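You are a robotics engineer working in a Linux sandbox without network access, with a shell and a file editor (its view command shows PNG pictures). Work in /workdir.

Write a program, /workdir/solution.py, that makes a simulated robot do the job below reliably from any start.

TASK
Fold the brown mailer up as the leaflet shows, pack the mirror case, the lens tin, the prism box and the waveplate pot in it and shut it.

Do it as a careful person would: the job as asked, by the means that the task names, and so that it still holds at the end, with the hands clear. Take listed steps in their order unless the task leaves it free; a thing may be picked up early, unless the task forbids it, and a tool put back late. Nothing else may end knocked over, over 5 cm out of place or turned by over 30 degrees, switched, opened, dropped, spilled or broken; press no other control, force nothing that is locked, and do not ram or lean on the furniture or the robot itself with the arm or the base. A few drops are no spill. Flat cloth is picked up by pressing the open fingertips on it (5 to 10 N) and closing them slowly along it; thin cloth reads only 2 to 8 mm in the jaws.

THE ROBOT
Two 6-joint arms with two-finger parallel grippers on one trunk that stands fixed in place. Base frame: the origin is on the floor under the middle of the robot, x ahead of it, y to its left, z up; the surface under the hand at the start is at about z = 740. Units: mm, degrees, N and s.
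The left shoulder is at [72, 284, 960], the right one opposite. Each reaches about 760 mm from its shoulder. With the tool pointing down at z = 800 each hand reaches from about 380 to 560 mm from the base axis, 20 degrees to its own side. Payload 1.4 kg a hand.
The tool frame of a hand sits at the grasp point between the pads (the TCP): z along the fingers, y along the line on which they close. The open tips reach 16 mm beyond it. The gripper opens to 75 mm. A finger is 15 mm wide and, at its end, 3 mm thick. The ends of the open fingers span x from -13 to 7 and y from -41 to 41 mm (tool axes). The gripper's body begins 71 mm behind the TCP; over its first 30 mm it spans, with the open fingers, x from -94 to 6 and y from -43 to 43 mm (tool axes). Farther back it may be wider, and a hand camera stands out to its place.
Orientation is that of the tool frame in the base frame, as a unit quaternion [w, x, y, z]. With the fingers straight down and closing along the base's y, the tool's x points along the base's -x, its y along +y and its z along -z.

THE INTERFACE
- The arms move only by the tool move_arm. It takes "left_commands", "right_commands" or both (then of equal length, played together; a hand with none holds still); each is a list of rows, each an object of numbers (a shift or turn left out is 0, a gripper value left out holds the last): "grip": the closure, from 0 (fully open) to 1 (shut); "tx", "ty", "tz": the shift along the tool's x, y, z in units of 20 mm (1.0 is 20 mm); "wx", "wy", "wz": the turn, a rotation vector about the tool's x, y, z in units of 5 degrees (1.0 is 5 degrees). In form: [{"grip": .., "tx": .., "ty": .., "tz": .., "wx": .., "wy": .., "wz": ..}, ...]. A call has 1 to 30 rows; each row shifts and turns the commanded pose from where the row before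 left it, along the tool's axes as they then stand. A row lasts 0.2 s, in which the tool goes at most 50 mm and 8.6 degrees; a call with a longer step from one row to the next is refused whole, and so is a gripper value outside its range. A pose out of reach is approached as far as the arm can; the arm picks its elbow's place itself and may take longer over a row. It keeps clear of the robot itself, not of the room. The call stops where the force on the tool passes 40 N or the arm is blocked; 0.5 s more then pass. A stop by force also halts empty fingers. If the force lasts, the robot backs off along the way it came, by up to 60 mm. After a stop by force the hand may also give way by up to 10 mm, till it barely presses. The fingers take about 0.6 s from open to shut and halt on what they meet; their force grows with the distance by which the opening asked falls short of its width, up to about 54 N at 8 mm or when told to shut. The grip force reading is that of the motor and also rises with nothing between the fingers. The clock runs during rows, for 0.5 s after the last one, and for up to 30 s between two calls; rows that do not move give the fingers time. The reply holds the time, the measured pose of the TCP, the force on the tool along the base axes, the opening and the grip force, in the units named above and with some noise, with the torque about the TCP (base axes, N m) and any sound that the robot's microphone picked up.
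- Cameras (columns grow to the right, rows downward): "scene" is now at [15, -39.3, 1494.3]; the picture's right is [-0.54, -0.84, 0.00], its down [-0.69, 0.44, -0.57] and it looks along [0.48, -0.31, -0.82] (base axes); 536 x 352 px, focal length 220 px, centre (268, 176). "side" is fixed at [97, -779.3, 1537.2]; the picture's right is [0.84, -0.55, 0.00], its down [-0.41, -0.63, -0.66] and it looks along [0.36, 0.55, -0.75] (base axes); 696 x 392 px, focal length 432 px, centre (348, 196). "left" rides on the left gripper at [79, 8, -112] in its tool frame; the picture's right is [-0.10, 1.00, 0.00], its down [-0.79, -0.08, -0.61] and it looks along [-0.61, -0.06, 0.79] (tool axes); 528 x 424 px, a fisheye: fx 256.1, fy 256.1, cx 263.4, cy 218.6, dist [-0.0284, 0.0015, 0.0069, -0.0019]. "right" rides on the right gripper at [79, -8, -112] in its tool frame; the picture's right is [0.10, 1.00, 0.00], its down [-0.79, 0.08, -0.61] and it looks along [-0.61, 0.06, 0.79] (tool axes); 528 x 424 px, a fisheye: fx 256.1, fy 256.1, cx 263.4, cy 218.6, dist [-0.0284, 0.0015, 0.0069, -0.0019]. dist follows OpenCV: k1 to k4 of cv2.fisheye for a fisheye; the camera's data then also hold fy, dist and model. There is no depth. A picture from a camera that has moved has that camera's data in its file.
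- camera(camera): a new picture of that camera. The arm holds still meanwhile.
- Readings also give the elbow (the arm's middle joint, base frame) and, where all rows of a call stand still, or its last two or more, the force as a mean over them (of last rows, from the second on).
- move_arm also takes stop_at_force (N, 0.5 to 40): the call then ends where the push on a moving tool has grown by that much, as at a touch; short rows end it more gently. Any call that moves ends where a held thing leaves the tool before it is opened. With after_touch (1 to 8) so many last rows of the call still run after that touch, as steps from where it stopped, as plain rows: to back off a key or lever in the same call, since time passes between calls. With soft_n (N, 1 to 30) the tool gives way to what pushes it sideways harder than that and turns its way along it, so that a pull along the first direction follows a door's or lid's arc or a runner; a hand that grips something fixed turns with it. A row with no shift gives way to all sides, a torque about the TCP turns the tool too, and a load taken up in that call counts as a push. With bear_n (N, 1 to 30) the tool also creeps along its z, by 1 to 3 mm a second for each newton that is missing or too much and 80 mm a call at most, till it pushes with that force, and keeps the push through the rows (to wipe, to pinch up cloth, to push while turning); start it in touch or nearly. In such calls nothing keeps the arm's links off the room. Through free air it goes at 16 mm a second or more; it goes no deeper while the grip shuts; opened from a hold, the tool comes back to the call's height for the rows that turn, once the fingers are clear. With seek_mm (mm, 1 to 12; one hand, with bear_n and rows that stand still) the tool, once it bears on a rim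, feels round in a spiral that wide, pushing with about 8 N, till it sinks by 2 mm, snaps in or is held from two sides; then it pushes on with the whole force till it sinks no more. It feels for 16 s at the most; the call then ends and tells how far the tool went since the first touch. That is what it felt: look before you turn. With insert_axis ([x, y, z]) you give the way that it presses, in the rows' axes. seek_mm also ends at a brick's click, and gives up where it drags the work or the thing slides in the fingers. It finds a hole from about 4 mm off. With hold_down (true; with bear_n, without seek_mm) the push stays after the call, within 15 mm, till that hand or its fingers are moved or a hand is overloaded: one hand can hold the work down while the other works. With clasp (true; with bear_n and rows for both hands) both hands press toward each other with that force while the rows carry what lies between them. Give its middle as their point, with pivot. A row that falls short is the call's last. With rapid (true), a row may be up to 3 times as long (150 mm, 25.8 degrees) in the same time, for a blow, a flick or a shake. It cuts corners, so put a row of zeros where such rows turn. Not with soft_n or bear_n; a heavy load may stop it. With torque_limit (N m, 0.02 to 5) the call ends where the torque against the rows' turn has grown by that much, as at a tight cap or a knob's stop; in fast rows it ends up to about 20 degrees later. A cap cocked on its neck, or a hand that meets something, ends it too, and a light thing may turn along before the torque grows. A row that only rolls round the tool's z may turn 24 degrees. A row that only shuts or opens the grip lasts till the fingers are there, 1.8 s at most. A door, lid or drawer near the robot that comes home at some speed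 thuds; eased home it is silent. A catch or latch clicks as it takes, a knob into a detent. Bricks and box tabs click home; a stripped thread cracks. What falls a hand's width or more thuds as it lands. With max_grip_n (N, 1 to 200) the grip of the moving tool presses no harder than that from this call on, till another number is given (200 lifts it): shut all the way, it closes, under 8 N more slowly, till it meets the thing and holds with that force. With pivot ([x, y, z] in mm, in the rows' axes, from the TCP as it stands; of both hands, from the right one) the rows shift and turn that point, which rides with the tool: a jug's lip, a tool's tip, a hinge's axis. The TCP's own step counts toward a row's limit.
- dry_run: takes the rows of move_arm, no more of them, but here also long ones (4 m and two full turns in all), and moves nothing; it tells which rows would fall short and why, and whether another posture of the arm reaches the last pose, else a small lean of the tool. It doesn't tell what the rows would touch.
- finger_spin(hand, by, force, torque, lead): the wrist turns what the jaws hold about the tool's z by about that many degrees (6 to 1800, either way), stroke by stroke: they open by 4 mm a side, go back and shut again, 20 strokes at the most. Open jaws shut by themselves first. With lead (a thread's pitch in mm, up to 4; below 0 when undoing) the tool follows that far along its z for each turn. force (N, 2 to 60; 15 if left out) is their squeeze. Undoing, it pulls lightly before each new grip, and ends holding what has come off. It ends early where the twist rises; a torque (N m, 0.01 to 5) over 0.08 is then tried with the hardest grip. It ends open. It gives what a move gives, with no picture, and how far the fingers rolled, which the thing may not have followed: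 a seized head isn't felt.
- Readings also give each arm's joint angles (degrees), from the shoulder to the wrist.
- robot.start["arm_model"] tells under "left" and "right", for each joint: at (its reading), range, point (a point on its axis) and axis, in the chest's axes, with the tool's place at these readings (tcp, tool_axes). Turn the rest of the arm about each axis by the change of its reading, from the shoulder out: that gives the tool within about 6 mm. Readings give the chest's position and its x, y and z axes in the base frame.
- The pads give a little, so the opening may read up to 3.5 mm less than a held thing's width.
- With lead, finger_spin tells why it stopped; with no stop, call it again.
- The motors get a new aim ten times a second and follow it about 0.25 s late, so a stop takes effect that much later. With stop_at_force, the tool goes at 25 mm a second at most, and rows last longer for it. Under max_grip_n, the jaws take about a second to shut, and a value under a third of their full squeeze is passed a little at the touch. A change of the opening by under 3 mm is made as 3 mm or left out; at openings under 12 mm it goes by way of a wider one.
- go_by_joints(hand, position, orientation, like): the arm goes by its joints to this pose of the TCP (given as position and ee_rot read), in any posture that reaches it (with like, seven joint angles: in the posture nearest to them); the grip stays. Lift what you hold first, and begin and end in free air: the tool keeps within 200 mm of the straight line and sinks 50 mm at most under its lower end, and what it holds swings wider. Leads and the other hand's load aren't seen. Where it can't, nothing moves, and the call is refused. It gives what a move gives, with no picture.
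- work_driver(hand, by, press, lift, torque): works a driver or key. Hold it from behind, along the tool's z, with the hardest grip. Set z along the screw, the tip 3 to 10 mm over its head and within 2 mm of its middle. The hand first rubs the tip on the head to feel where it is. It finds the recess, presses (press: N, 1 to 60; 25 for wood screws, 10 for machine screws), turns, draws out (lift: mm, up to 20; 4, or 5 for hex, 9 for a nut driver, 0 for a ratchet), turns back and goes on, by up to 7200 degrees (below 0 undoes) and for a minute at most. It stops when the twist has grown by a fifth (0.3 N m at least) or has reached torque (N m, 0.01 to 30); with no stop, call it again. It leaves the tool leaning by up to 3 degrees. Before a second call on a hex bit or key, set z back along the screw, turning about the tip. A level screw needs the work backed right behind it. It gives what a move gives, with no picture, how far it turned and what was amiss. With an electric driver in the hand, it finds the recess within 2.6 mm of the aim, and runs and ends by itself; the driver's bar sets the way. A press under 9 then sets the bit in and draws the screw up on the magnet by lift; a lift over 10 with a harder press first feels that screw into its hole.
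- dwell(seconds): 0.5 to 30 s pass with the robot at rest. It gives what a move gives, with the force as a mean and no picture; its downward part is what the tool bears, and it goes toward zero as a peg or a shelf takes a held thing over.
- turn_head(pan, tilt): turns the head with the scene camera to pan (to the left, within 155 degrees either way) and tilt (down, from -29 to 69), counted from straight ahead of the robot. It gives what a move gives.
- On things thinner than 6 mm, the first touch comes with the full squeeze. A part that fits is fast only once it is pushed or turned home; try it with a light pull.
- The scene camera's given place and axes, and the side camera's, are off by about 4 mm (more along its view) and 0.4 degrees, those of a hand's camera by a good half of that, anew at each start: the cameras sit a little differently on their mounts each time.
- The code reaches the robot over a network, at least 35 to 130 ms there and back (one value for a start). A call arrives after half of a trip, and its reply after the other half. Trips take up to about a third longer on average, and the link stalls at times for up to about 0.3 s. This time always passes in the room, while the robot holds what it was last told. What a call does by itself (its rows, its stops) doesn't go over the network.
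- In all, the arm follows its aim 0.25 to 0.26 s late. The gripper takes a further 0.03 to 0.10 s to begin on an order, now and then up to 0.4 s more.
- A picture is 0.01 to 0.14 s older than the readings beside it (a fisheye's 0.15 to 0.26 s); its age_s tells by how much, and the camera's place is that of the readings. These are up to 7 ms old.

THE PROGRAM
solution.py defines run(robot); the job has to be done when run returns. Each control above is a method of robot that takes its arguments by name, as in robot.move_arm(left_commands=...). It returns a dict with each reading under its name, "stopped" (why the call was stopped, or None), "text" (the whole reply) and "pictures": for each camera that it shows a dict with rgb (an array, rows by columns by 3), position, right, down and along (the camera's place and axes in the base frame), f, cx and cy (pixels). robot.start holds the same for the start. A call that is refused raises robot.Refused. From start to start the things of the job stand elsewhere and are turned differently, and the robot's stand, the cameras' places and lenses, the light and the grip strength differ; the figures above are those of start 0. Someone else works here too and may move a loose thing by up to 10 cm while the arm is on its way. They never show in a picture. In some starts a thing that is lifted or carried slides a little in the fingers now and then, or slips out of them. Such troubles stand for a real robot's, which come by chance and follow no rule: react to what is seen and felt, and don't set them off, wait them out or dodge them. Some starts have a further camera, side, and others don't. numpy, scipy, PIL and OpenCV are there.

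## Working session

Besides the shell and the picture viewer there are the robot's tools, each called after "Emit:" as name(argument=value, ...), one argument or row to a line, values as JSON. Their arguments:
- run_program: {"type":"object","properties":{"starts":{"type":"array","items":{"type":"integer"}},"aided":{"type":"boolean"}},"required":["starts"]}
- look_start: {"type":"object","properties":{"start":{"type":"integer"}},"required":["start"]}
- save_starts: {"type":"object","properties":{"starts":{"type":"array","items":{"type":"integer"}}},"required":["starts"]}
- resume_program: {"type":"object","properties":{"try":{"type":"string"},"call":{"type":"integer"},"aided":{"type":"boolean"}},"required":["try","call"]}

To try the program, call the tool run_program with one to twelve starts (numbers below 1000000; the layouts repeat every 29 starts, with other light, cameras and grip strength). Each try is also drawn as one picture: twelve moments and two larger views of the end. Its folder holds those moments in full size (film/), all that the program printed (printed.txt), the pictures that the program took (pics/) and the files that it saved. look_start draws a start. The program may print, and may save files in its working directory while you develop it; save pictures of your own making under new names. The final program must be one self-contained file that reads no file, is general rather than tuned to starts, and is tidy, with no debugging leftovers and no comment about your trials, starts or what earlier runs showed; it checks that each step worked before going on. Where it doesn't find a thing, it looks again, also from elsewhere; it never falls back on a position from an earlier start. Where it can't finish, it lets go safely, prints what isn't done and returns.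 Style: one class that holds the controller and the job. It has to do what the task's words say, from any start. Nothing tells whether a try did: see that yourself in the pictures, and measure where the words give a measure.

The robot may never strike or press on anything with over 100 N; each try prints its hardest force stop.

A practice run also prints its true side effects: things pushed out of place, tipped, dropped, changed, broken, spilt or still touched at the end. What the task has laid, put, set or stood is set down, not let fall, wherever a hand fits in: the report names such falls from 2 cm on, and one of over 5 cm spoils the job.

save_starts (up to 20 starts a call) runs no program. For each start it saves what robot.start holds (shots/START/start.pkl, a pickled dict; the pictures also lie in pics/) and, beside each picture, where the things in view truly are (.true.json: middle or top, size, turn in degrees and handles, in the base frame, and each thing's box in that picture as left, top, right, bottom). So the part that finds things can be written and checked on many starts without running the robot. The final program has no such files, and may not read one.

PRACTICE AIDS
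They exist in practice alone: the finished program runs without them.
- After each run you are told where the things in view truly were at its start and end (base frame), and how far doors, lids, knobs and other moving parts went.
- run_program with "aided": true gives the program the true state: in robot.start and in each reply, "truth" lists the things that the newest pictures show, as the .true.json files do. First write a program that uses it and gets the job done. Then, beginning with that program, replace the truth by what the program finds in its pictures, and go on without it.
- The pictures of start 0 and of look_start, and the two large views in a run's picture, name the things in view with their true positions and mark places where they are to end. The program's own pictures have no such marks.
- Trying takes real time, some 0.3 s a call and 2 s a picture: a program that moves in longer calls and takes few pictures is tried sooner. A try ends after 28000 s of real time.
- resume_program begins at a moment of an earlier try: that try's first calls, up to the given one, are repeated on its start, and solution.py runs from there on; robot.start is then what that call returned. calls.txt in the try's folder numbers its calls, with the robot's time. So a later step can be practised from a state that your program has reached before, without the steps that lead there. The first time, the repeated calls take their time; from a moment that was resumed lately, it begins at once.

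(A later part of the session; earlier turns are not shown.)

```bash
cd /workdir && ls && cat mk.sh && wc -l src/* dev/devx.py && cat src/a_head.py src/b_arm.py
```

```text
__pycache__
dev
mk.sh
old
pics
runs
shots
solution.py
src
start0
state
tmp
#!/bin/bash
cd /workdir; cat src/[a-y]_*.py dev/devx.py "$@" > solution.py; python3 -m py_compile solution.py; date
  174 src/a_head.py
  281 src/b_arm.py
  297 src/c_fold.py
   86 dev/devx.py
  838 total
"""Folds a roll-end mailer from its flat blank, packs four things in it and shuts it.

Units are mm, degrees and N. The mailer frame has its origin on the table under the middle
of the mailer's floor, +Y toward the lid, +X to the right of that and +Z up.
"""
import re
from types import SimpleNamespace

import cv2
import numpy as np
from scipy.ndimage import gaussian_filter1d
from scipy.optimize import least_squares
from scipy.spatial.transform import Rotation

HANDS = ('left', 'right')
SIDE = {'left': -1, 'right': 1}
OTHER = {'left': 'right', 'right': 'left'}
TABLE = 740.0
CARD = 3.0
TIP = 16.0
WORLD = np.eye(4)

JOINTS = [0, 1, 3, 4, 5, 6]                                  # the readings that are real joints
PLAY = np.array([.18, .6, .35, .38, .3, .33])                # how far friction leaves each joint behind
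STIFFNESS = np.array([72., 72., 72., 9., 9., 9.]) * 1000     # N mm per radian
FLEX = .11                                                   # what the links add to the motors' give
# Errors of an arm's readings: joint zeros, tilt of its foot, sag of two joints, seat of its camera.
ERROR_MEAN = np.r_[np.zeros(8), .15, .6, np.zeros(6)]
ERROR_SPREAD = np.r_[[4.] * 6, .7, .7, .15, .2, 2.5, 2.5, 3., .3, .3, .3]

# Cut edges of the right half of the flat blank, anticlockwise.
OUTLINE = [
    [(11, -129), (104, -129)],
    [(106, -127.2), (142, -124.8), (167, -111.3), (167, -73)],
    [(180, -63.4), (238.8, -60.7), (238.8, -48)],
    [(238.8, -22), (238.8, 22)],
    [(238.8, 48), (238.8, 60.7), (180, 63.4)],
    [(167, 73), (167, 111.3), (142, 124.8), (115, 126.7)],
    [(117, 139.3), (134.8, 158.5), (150.7, 186.7), (150.7, 233.5), (98, 252)],
    [(92.3, 262), (91.8, 300)],
    [(77, 315.6), (0, 315.6)],
]


def pose(place=(0, 0, 0), axes=np.eye(3)):
    matrix = np.eye(4)
    matrix[:3, :3], matrix[:3, 3] = axes, place
    return matrix


def turn(x=0., y=0., z=0.):
    """The rotation matrix of a rotation vector in degrees."""
    return cv2.Rodrigues(np.radians(np.array([x, y, z], float)))[0]


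def turn_of(axes):
    """The rotation vector, in degrees, of a rotation matrix."""
    return np.degrees(Rotation.from_matrix(axes[:3, :3]).as_rotvec())


def shift(values):
    """The pose of three shifts and a rotation vector."""
    return pose(values[:3], turn(*values[3:]))


def flat(x, y, yaw):
    """The frame of something that lies on the table."""
    return pose((x, y, TABLE), turn(z=yaw))


def yaw_of(frame):
    return np.degrees(np.arctan2(frame[1, 0], frame[0, 0]))


def wrap(angle, period=360):
    return (angle + period / 2) % period - period / 2


def inverse(frame):
    return pose(-frame[:3, :3].T @ frame[:3, 3], frame[:3, :3].T)


def apply(frame, points):
    return np.asarray(points, float) @ frame[:3, :3].T + frame[:3, 3]


def unit(vector):
    vector = np.asarray(vector, float)
    return vector / (np.linalg.norm(vector, axis=-1, keepdims=True) + 1e-12)


def polar(angle):
    return np.array([np.cos(np.radians(angle)), np.sin(np.radians(angle))])


def lean(heading, x=0., y=0.):
    """Tool axes: fingers down, the gripper's body toward the heading, then leant toward x and y."""
    return turn(-y, x) @ turn(z=heading) @ np.diag([-1., 1., -1.])


def aim(point, axes, force=(0, 0, 0), width=None, finger=0.):
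    """A waypoint: a fingertip at a point, pushing with a force. finger is the tip's y on the tool."""
    place = np.asarray(point, float) - axes @ (0, finger, TIP)
    return SimpleNamespace(pose=pose(place, axes), force=np.asarray(force, float), width=width)


def blend(first, second, share):
    """The waypoint part of the way from one waypoint to another."""
    a, b = first.pose, second.pose
    axes = a[:3, :3] @ turn(*share * turn_of(inverse(a) @ b))
    tips = apply(a, (0, 0, TIP)) * (1 - share) + apply(b, (0, 0, TIP)) * share
    return aim(tips, axes, first.force * (1 - share) + second.force * share,
               first.width * (1 - share) + second.width * share)


def swept(hinge, axis, angle, radius, behind=0.):
    """A point on a panel that has turned up about a hinge, or behind it, and the panel's normal there.

    axis is the level direction in which the panel points at an angle of zero.
    """
    (cos, sin), axis, up = polar(angle), np.asarray(axis, float), np.array([0, 0, 1.])
    along, normal = cos * axis + sin * up, cos * up - sin * axis
    return hinge + radius * along - behind * normal, normal, along


def camera_pose(picture):
    axes = np.array([picture['right'], picture['down'], picture['along']]).T
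    return pose(picture['position'], Rotation.from_matrix(axes).as_matrix())


def project(picture, camera, points):
    """The pixels of points, which are given in the same frame as the camera's pose."""
    seen = (points - camera[:3, 3]) @ camera[:3, :3]
    if picture.get('model') == 'fisheye':
        radius = np.hypot(seen[..., 0], seen[..., 1]) + 1e-9
        angle = np.arctan2(radius, seen[..., 2])
        bent = angle * np.polyval([*picture['dist'][::-1], 1], angle ** 2)
        scale = np.where(angle < 1.4, bent / radius, 1e3)
    else:
        scale = 1 / np.maximum(seen[..., 2], 1e-3)
    focal = (picture['f'], picture.get('fy', picture['f']))
    return seen[..., :2] * scale[..., None] * focal + (picture['cx'], picture['cy'])


def rays(picture, camera, pixels):
    """The directions in which a camera sees these pixels."""
    focal = (picture['f'], picture.get('fy', picture['f']))
    plane = (np.asarray(pixels, float) - (picture['cx'], picture['cy'])) / focal
    depth = np.ones(plane.shape[:-1])
    if picture.get('model') == 'fisheye':
        angle = bent = np.linalg.norm(plane, axis=-1) + 1e-9
        for _ in range(5):
            angle = bent / np.polyval([*picture['dist'][::-1], 1], angle ** 2)
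        depth = bent / np.tan(angle)
    return unit(np.concatenate([plane, depth[..., None]], -1)) @ camera[:3, :3].T


def on_level(picture, camera, pixels, height):
    """Where the rays of these pixels meet a level plane."""
    directions = rays(picture, camera, pixels)
    return camera[:3, 3] + directions * (height - camera[2, 3]) / np.minimum(directions[..., 2:], -1e-3)


def outline_points(step=4):
    """Points on the top of the flat blank's cut edges, and the edges' outward normals."""
    points, normals = [], []
    for line in OUTLINE:
        for a, b in zip(np.array(line[:-1], float), np.array(line[1:], float)):
            length, along = np.linalg.norm(b - a), unit(b - a)
            for distance in np.linspace(3, length - 3, int((length - 6) / step) + 1):
                points.append([*(a + distance * along), CARD])
                normals.append([along[1], -along[0], 0])
    return [np.r_[half, np.multiply(half, (-1, 1, 1))] for half in (points, normals)]


class MailerPacker:
    """Drives the two arms and does the job."""

    def __init__(self, robot):
        self.robot = robot
        self.now = robot.start
        self.arms = {hand: self.new_arm(hand) for hand in HANDS}
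        self.mailer = WORLD       # the mailer frame in the base frame
        self.side = 1             # -1 while waypoints are mirrored, for the mailer's other side
        self.views = []           # where the hand cameras stood over the flat blank
        self.lies = []            # the places [x, y, yaw] at which the flat blank has lain
        for hand in HANDS:
            self.resync(hand)

    # ------------------------------------------------------------------ arms

    def new_arm(self, hand):
        model = self.now['arm_model'][hand]
        chest = pose(self.now['chest position'], np.array(self.now['chest axes']).T)
        axes = unit(np.array(model['axis'])[JOINTS] @ chest[:3, :3].T)
        cross = np.cross(np.eye(3), axes[:, None])
        tool = pose(model['tcp'], Rotation.from_matrix(np.array(model['tool_axes']).T).as_matrix())
        return SimpleNamespace(zero=np.array(model['at'])[JOINTS], limits=np.array(model['range'])[JOINTS],
                               points=apply(chest, np.array(model['point'])[JOINTS]), axes=axes,
                               cross=cross, tool=chest @ tool, errors=ERROR_MEAN.copy(), width=75.)

    def chain(self, hand, joints):
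        """The tool's pose as the robot reads it at these joints, and the joints' points and axes."""
        arm = self.arms[hand]
        angles = np.radians(joints - arm.zero)[:, None, None]
        turns = np.eye(3) + np.sin(angles) * arm.cross + (1 - np.cos(angles)) * (arm.cross @ arm.cross)
        axes, place, points, directions = np.eye(3), np.zeros(3), np.zeros((6, 3)), np.zeros((6, 3))
        for i in range(6):
            points[i], directions[i] = axes @ arm.points[i] + place, axes @ arm.axes[i]
            axes = axes @ turns[i]
            place = points[i] - axes @ arm.points[i]
        return pose(place, axes) @ arm.tool, points, directions

    def true_chain(self, hand, joints, errors=None):
        """The same for the true tool, which the errors of the readings put elsewhere."""
        arm = self.arms[hand]
        errors = arm.errors if errors is None else errors
        tool, points, directions = self.chain(hand, joints + errors[:6])
        lever = apply(tool, (-30, 0, -150)) - points[2:4]
        weight = .015 * (lever[:, 1] * directions[2:4, 0] - lever[:, 0] * directions[2:4, 1])
        sag = np.r_[0, 0, -errors[8:10] * weight, 0, 0]
        tool, points, directions = self.chain(hand, joints + errors[:6] + sag)
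        tilt = turn(*errors[6:8])
        foot = pose(arm.points[0] - tilt @ arm.points[0], tilt)
        return foot @ tool, apply(foot, points), directions @ tilt.T

    def solve(self, hand, target, joints, chain=None):
        """The joints nearest to a pose of the tool, and by how much the fingertips miss it."""
        low, high = (self.arms[hand].limits + (1.5, -1.5)).T
        low[2] = 28
        chain = chain or self.true_chain
        for _ in range(30):
            tool, points, directions = chain(hand, joints)
            tip = apply(tool, (0, 0, TIP))
            miss = np.r_[apply(target, (0, 0, TIP)) - tip, turn_of(target[:3, :3] @ tool[:3, :3].T) / 2]
            slopes = np.r_[np.radians(np.cross(directions, tip - points).T), directions.T / 2]
            free = np.ones(6)
            for _ in range(2):
                usable = slopes * free
                step = np.linalg.solve(usable.T @ usable + .002 * np.eye(6), usable.T @ miss)
                free *= ~((joints <= low) & (step < 0) | (joints >= high) & (step > 0))
            if np.abs(step).max() < .01:
                break
            joints = np.clip(joints + step * min(1, 15 / np.abs(step).max()), low, high)
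        return joints, np.linalg.norm(miss)

    def posture(self, hand, target):
        """Solves for a pose of the tool from the arm's usual posture, wherever the arm is now."""
        away = apply(target, (-44, 0, -190))[:2] - self.arms[hand].points[0][:2]
        bearing = np.degrees(np.arctan2(away[1], away[0]))
        pitch = np.degrees(np.arctan2(target[:2, 2] @ unit(away), -target[2, 2]))
        rest = turn(z=-bearing) @ turn(*pitch * polar(bearing + 90)) @ target[:3, :3]
        roll = np.clip(np.degrees(np.arctan2(rest[1, 0], -rest[0, 0])), -115, 115)
        return self.solve(hand, target, np.array([SIDE[hand] * bearing, 25, 95, 55, 90, SIDE[hand] * roll]))

    def read_tool(self, hand):
        w, x, y, z = self.now[hand + '_ee_rot']
        return pose(self.now[hand + '_position'], Rotation.from_quat([x, y, z, w]).as_matrix())

    def read_joints(self, hand):
        joints = np.array(self.now[hand + '_joint angles'])[JOINTS]
        return self.solve(hand, self.read_tool(hand), joints, self.chain)[0]

    def tool(self, hand):
        """The true pose of the tool in the base frame."""
        joints = self.read_joints(hand)
        strain = self.solve(hand, self.arms[hand].command, joints, self.chain)[0] - joints
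        return self.true_chain(hand, joints - FLEX * strain)[0]

    def tip(self, hand):
        """The point between the fingertips in the mailer frame."""
        return apply(inverse(self.work()) @ self.tool(hand), (0, 0, TIP))

    def work(self):
        """The mailer frame, mirrored to the side that is being worked on."""
        return self.mailer @ np.diag([self.side, 1., 1., 1.])

    def resync(self, hand):
        """Takes where the arm has got to as its command, as the robot does after a stop."""
        arm = self.arms[hand]
        arm.command, arm.joints = self.read_tool(hand), self.read_joints(hand)
        arm.force, arm.slack = np.zeros(3), np.zeros(6)

    def call(self, name, **arguments):
        reply = getattr(self.robot, name)(**arguments)
        if 'left_position' in reply:
            self.now = reply
        return reply

    def move(self, paths, frame=None, mm=35., degrees=6., still=0, swing=False, **options):
        """Takes hands through their waypoints together, by so many mm and degrees a row at most.

        Waypoints are in the mailer frame unless another is given. The fingertips go in straight
        lines, or with swing the joints do. Tells whether nothing stopped the move.
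        """
        frame = self.work() if frame is None else frame
        mirror = np.diag([1., np.sign(np.linalg.det(frame)), 1., 1.])
        count = max(map(len, paths.values()))
        routes = {}
        for hand, path in paths.items():
            arm = self.arms[hand]
            route = [SimpleNamespace(pose=self.true_chain(hand, arm.joints)[0], force=arm.force, width=arm.width)]
            for point in path + path[-1:] * (count - len(path)):
                route.append(SimpleNamespace(pose=frame @ point.pose @ mirror, force=frame[:3, :3] @ point.force,
                                             width=route[-1].width if point.width is None else point.width))
            routes[hand] = route
        steps = {hand: [] for hand in paths}
        joints = {hand: self.arms[hand].joints for hand in paths}
        for leg in range(count):
            legs = {hand: route[leg:leg + 2] for hand, route in routes.items()}
            ends = {hand: self.posture(hand, b.pose)[0] for hand, (a, b) in legs.items() if swing}
            sizes = [max(np.linalg.norm(b.pose[:3, 3] - a.pose[:3, 3]) / mm, np.linalg.norm(b.force - a.force) / 3,
                         np.linalg.norm(turn_of(inverse(a.pose) @ b.pose)) / degrees) for a, b in legs.values()]
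            sizes += [np.abs(ends[hand] - joints[hand]).max() / degrees for hand in ends]
            rows = max(1, int(np.ceil(max(sizes) - 1e-3)))
            for hand, (a, b) in legs.items():
                first = joints[hand]
                for share in np.arange(1, rows + 1) / rows:
                    step = blend(a, b, share)
                    if swing:
                        joints[hand] = first + share * (ends[hand] - first)
                    if not swing or share == 1:
                        joints[hand], miss = self.solve(hand, step.pose, joints[hand])
                        if miss > 6:
                            raise RuntimeError(f'the {hand} hand cannot reach {step.pose[:3, 3].round()}')
                    steps[hand].append((joints[hand], step.force, step.width))
        commands = {hand: [self.command(hand, *step) for step in route + route[-1:] * still]
                    for hand, route in steps.items()}
        return self.send(commands, **options)

    def command(self, hand, joints, force, width):
        """The pose to ask for, so that the soft arm reaches these joints and pushes with this force."""
        arm = self.arms[hand]
        before = arm.command
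        tool, points, directions = self.chain(hand, joints)
        torques = (np.cross(apply(tool, (0, 0, TIP)) - points, force) * directions).sum(1)
        arm.slack = np.clip(arm.slack + (joints - arm.joints) / .05, -1, 1)
        asked = joints + arm.slack * PLAY + np.degrees(torques / STIFFNESS)
        arm.command = self.chain(hand, np.clip(asked, *(arm.limits + (.3, -.3)).T))[0]
        arm.joints, arm.force, arm.width = joints, force, width
        return before, arm.command, width

    def send(self, commands, **options):
        """Plays commands in as many rows and calls as they take. Tells whether nothing stopped them."""
        commands = {hand: list(route) for hand, route in commands.items()}
        while commands[next(iter(commands))]:
            rows, owners = {hand: [] for hand in commands}, []
            for index, together in enumerate(zip(*commands.values())):
                changes = [inverse(before) @ after for before, after, _ in together]
                parts = int(max(max(np.linalg.norm(change[:3, 3]) / 48, np.linalg.norm(turn_of(change)) / 8.3)
                                for change in changes)) + 1
                if len(owners) + parts > 30:
                    break
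                owners += [index] * parts
                for hand, change, (_, _, width) in zip(commands, changes, together):
                    spin = turn_of(change) / parts
                    for part in range(parts):
                        values = np.r_[turn(*-part * spin) @ change[:3, 3] / parts / 20, spin / 5,
                                       np.clip(1 - width / 75, 0, 1)]
                        rows[hand].append(dict(zip(('tx', 'ty', 'tz', 'wx', 'wy', 'wz', 'grip'), values.tolist())))
            reply = self.call('move_arm', **options, **{hand + '_commands': part for hand, part in rows.items()})
            lost = re.search(r'row (\d+).*left the tool', reply['stopped'] or '')
            if (reply['stopped'] and not lost) or any('out of reach' in key for key in reply):
                for hand in HANDS:
                    self.resync(hand)
                return False
            done = owners[min(int(lost[1]), len(owners)) - 1] if lost else owners[-1] + 1
            for hand, route in commands.items():
                del route[:done]
                if lost:
                    route[0] = (self.read_tool(hand), *route[0][1:])
            if lost and len(commands) == 1:
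                idle = OTHER[hand]
                self.send({idle: [(self.read_tool(idle), self.arms[idle].command, self.arms[idle].width)]})
        return True

    # ------------------------------------------------------------------ the flat blank

    def look(self, hand):
        """A picture from a hand's camera, with the camera's true pose in the base frame."""
        picture = self.call('camera', camera=hand)['pictures'][hand]
        picture['mount'] = inverse(self.read_tool(hand)) @ camera_pose(picture)
        picture['joints'] = self.read_joints(hand)
        return picture, self.tool(hand) @ picture['mount'] @ shift(self.arms[hand].errors[10:])

    @staticmethod
    def card_edges(picture, camera, points, normals, reach):
        """Searches across the expected cut edges for the step from brown card to the table."""
        image = cv2.GaussianBlur(picture['rgb'].astype(np.float32), (0, 0), .6)
        pixels = project(picture, camera, points)
        along = unit(project(picture, camera, points + np.cross((0, 0, .5), normals)) - pixels)
        across = along[:, ::-1] * (1, -1)
        across *= np.sign((across * (project(picture, camera, points + normals / 2) - pixels)).sum(1))[:, None]
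        offsets = np.arange(-reach - 6, reach + 6.1, .5)
        line = pixels[:, None] + across[:, None] * offsets[:, None]
        profile = np.mean([cv2.remap(image, (line + side * along[:, None]).astype(np.float32), None,
                                     cv2.INTER_LINEAR) for side in (-1, 0, 1)], 0)
        smooth = gaussian_filter1d(profile, 1.5, axis=1) + 5
        inside, outside = smooth[:, 4:-20], smooth[:, 20:-4]
        warmth = outside[..., 0] / outside[..., 2]
        likely = ((inside[..., 0] / inside[..., 2] > 1.22 * warmth) & (inside[..., 0] > 45)
                  & (outside.mean(-1) > .55 * inside.mean(-1)))
        fall = -gaussian_filter1d(profile, 1.5, axis=1, order=1)[:, 12:-12]
        fall = (fall[..., 0] - .7 * np.median(warmth[likely] if likely.any() else 1) * fall[..., 2]) / inside[..., 0]
        each = np.arange(len(points))
        best = np.clip(np.where(likely, fall, 0).argmax(1), 1, fall.shape[1] - 2)
        before, peak, after = (fall[each, best + i] for i in (-1, 0, 1))
        found = likely[each, best] & (peak > .02) & (peak > before) & (peak > after)
        distance = offsets[12:-12][best] + .25 * (before - after) / np.minimum(before - 2 * peak + after, -1e-9)
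        return found, (pixels + across * distance[:, None])[found], across[found]

    def fit_blank(self, picture, camera, reaches=(25, 18, 10, 6, 4, 3, 3)):
        """Refines a camera's pose in the mailer frame on the flat blank's outline; counts the points that fit."""
        points, normals = outline_points()
        for reach in reaches:
            found, edges, across = self.card_edges(picture, camera, points, normals, reach)
            for _ in range(5):
                misses = [((project(picture, camera @ shift(change), points[found]) - edges) * across).sum(1)
                          for change in np.r_[np.zeros((1, 6)), .01 * np.eye(6)]]
                slopes = (np.array(misses[1:]) - misses[0]) / .01
                weighted = slopes / (1 + (misses[0] / max(.5, reach / 6)) ** 2)
                damping = np.diag([.01] * 3 + [.1] * 3)
                camera = camera @ shift(-np.linalg.solve(weighted @ slopes.T + damping, weighted @ misses[0]))
        return camera, int((np.abs(misses[0]) < .5).sum())

    def fit_arms(self):
        """Finds the arms' errors and the blank's places that explain all views of the blank."""
        guesses = np.ravel(self.lies)

        def misses(values):
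            errors, lies = dict(zip(HANDS, values[:32].reshape(2, 16))), values[32:].reshape(-1, 3)
            result = [(errors[hand] - ERROR_MEAN) / ERROR_SPREAD for hand in HANDS]
            result.append(((lies - guesses.reshape(-1, 3)) / self.lie_spread).ravel())
            for hand, lie, picture, camera in self.views:
                seen = flat(*lies[lie]) @ camera @ inverse(picture['mount'] @ shift(errors[hand][10:]))
                change = inverse(seen) @ self.true_chain(hand, picture['joints'], errors[hand])[0]
                result.append(np.r_[change[:3, 3] / .6, turn_of(change) / .12])
            return np.concatenate(result)

        start = np.r_[self.arms['left'].errors, self.arms['right'].errors, guesses]
        fit = least_squares(misses, start, loss='soft_l1', f_scale=2.5, max_nfev=25, ftol=1e-4)
        for hand, errors in zip(HANDS, fit.x[:32].reshape(2, 16)):
            self.arms[hand].errors = errors
        self.mailer = flat(*fit.x[-3:])
        return fit

    def view_blank(self, hand):
        """Takes a view of the flat blank with a hand's camera and learns from it."""
        picture, camera = self.look(hand)
        camera, count = self.fit_blank(picture, inverse(self.mailer) @ camera)
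        if count < 90:
            return False
        self.views.append((hand, len(self.lies) - 1, picture, camera))
        self.fit_arms()
        return True
```

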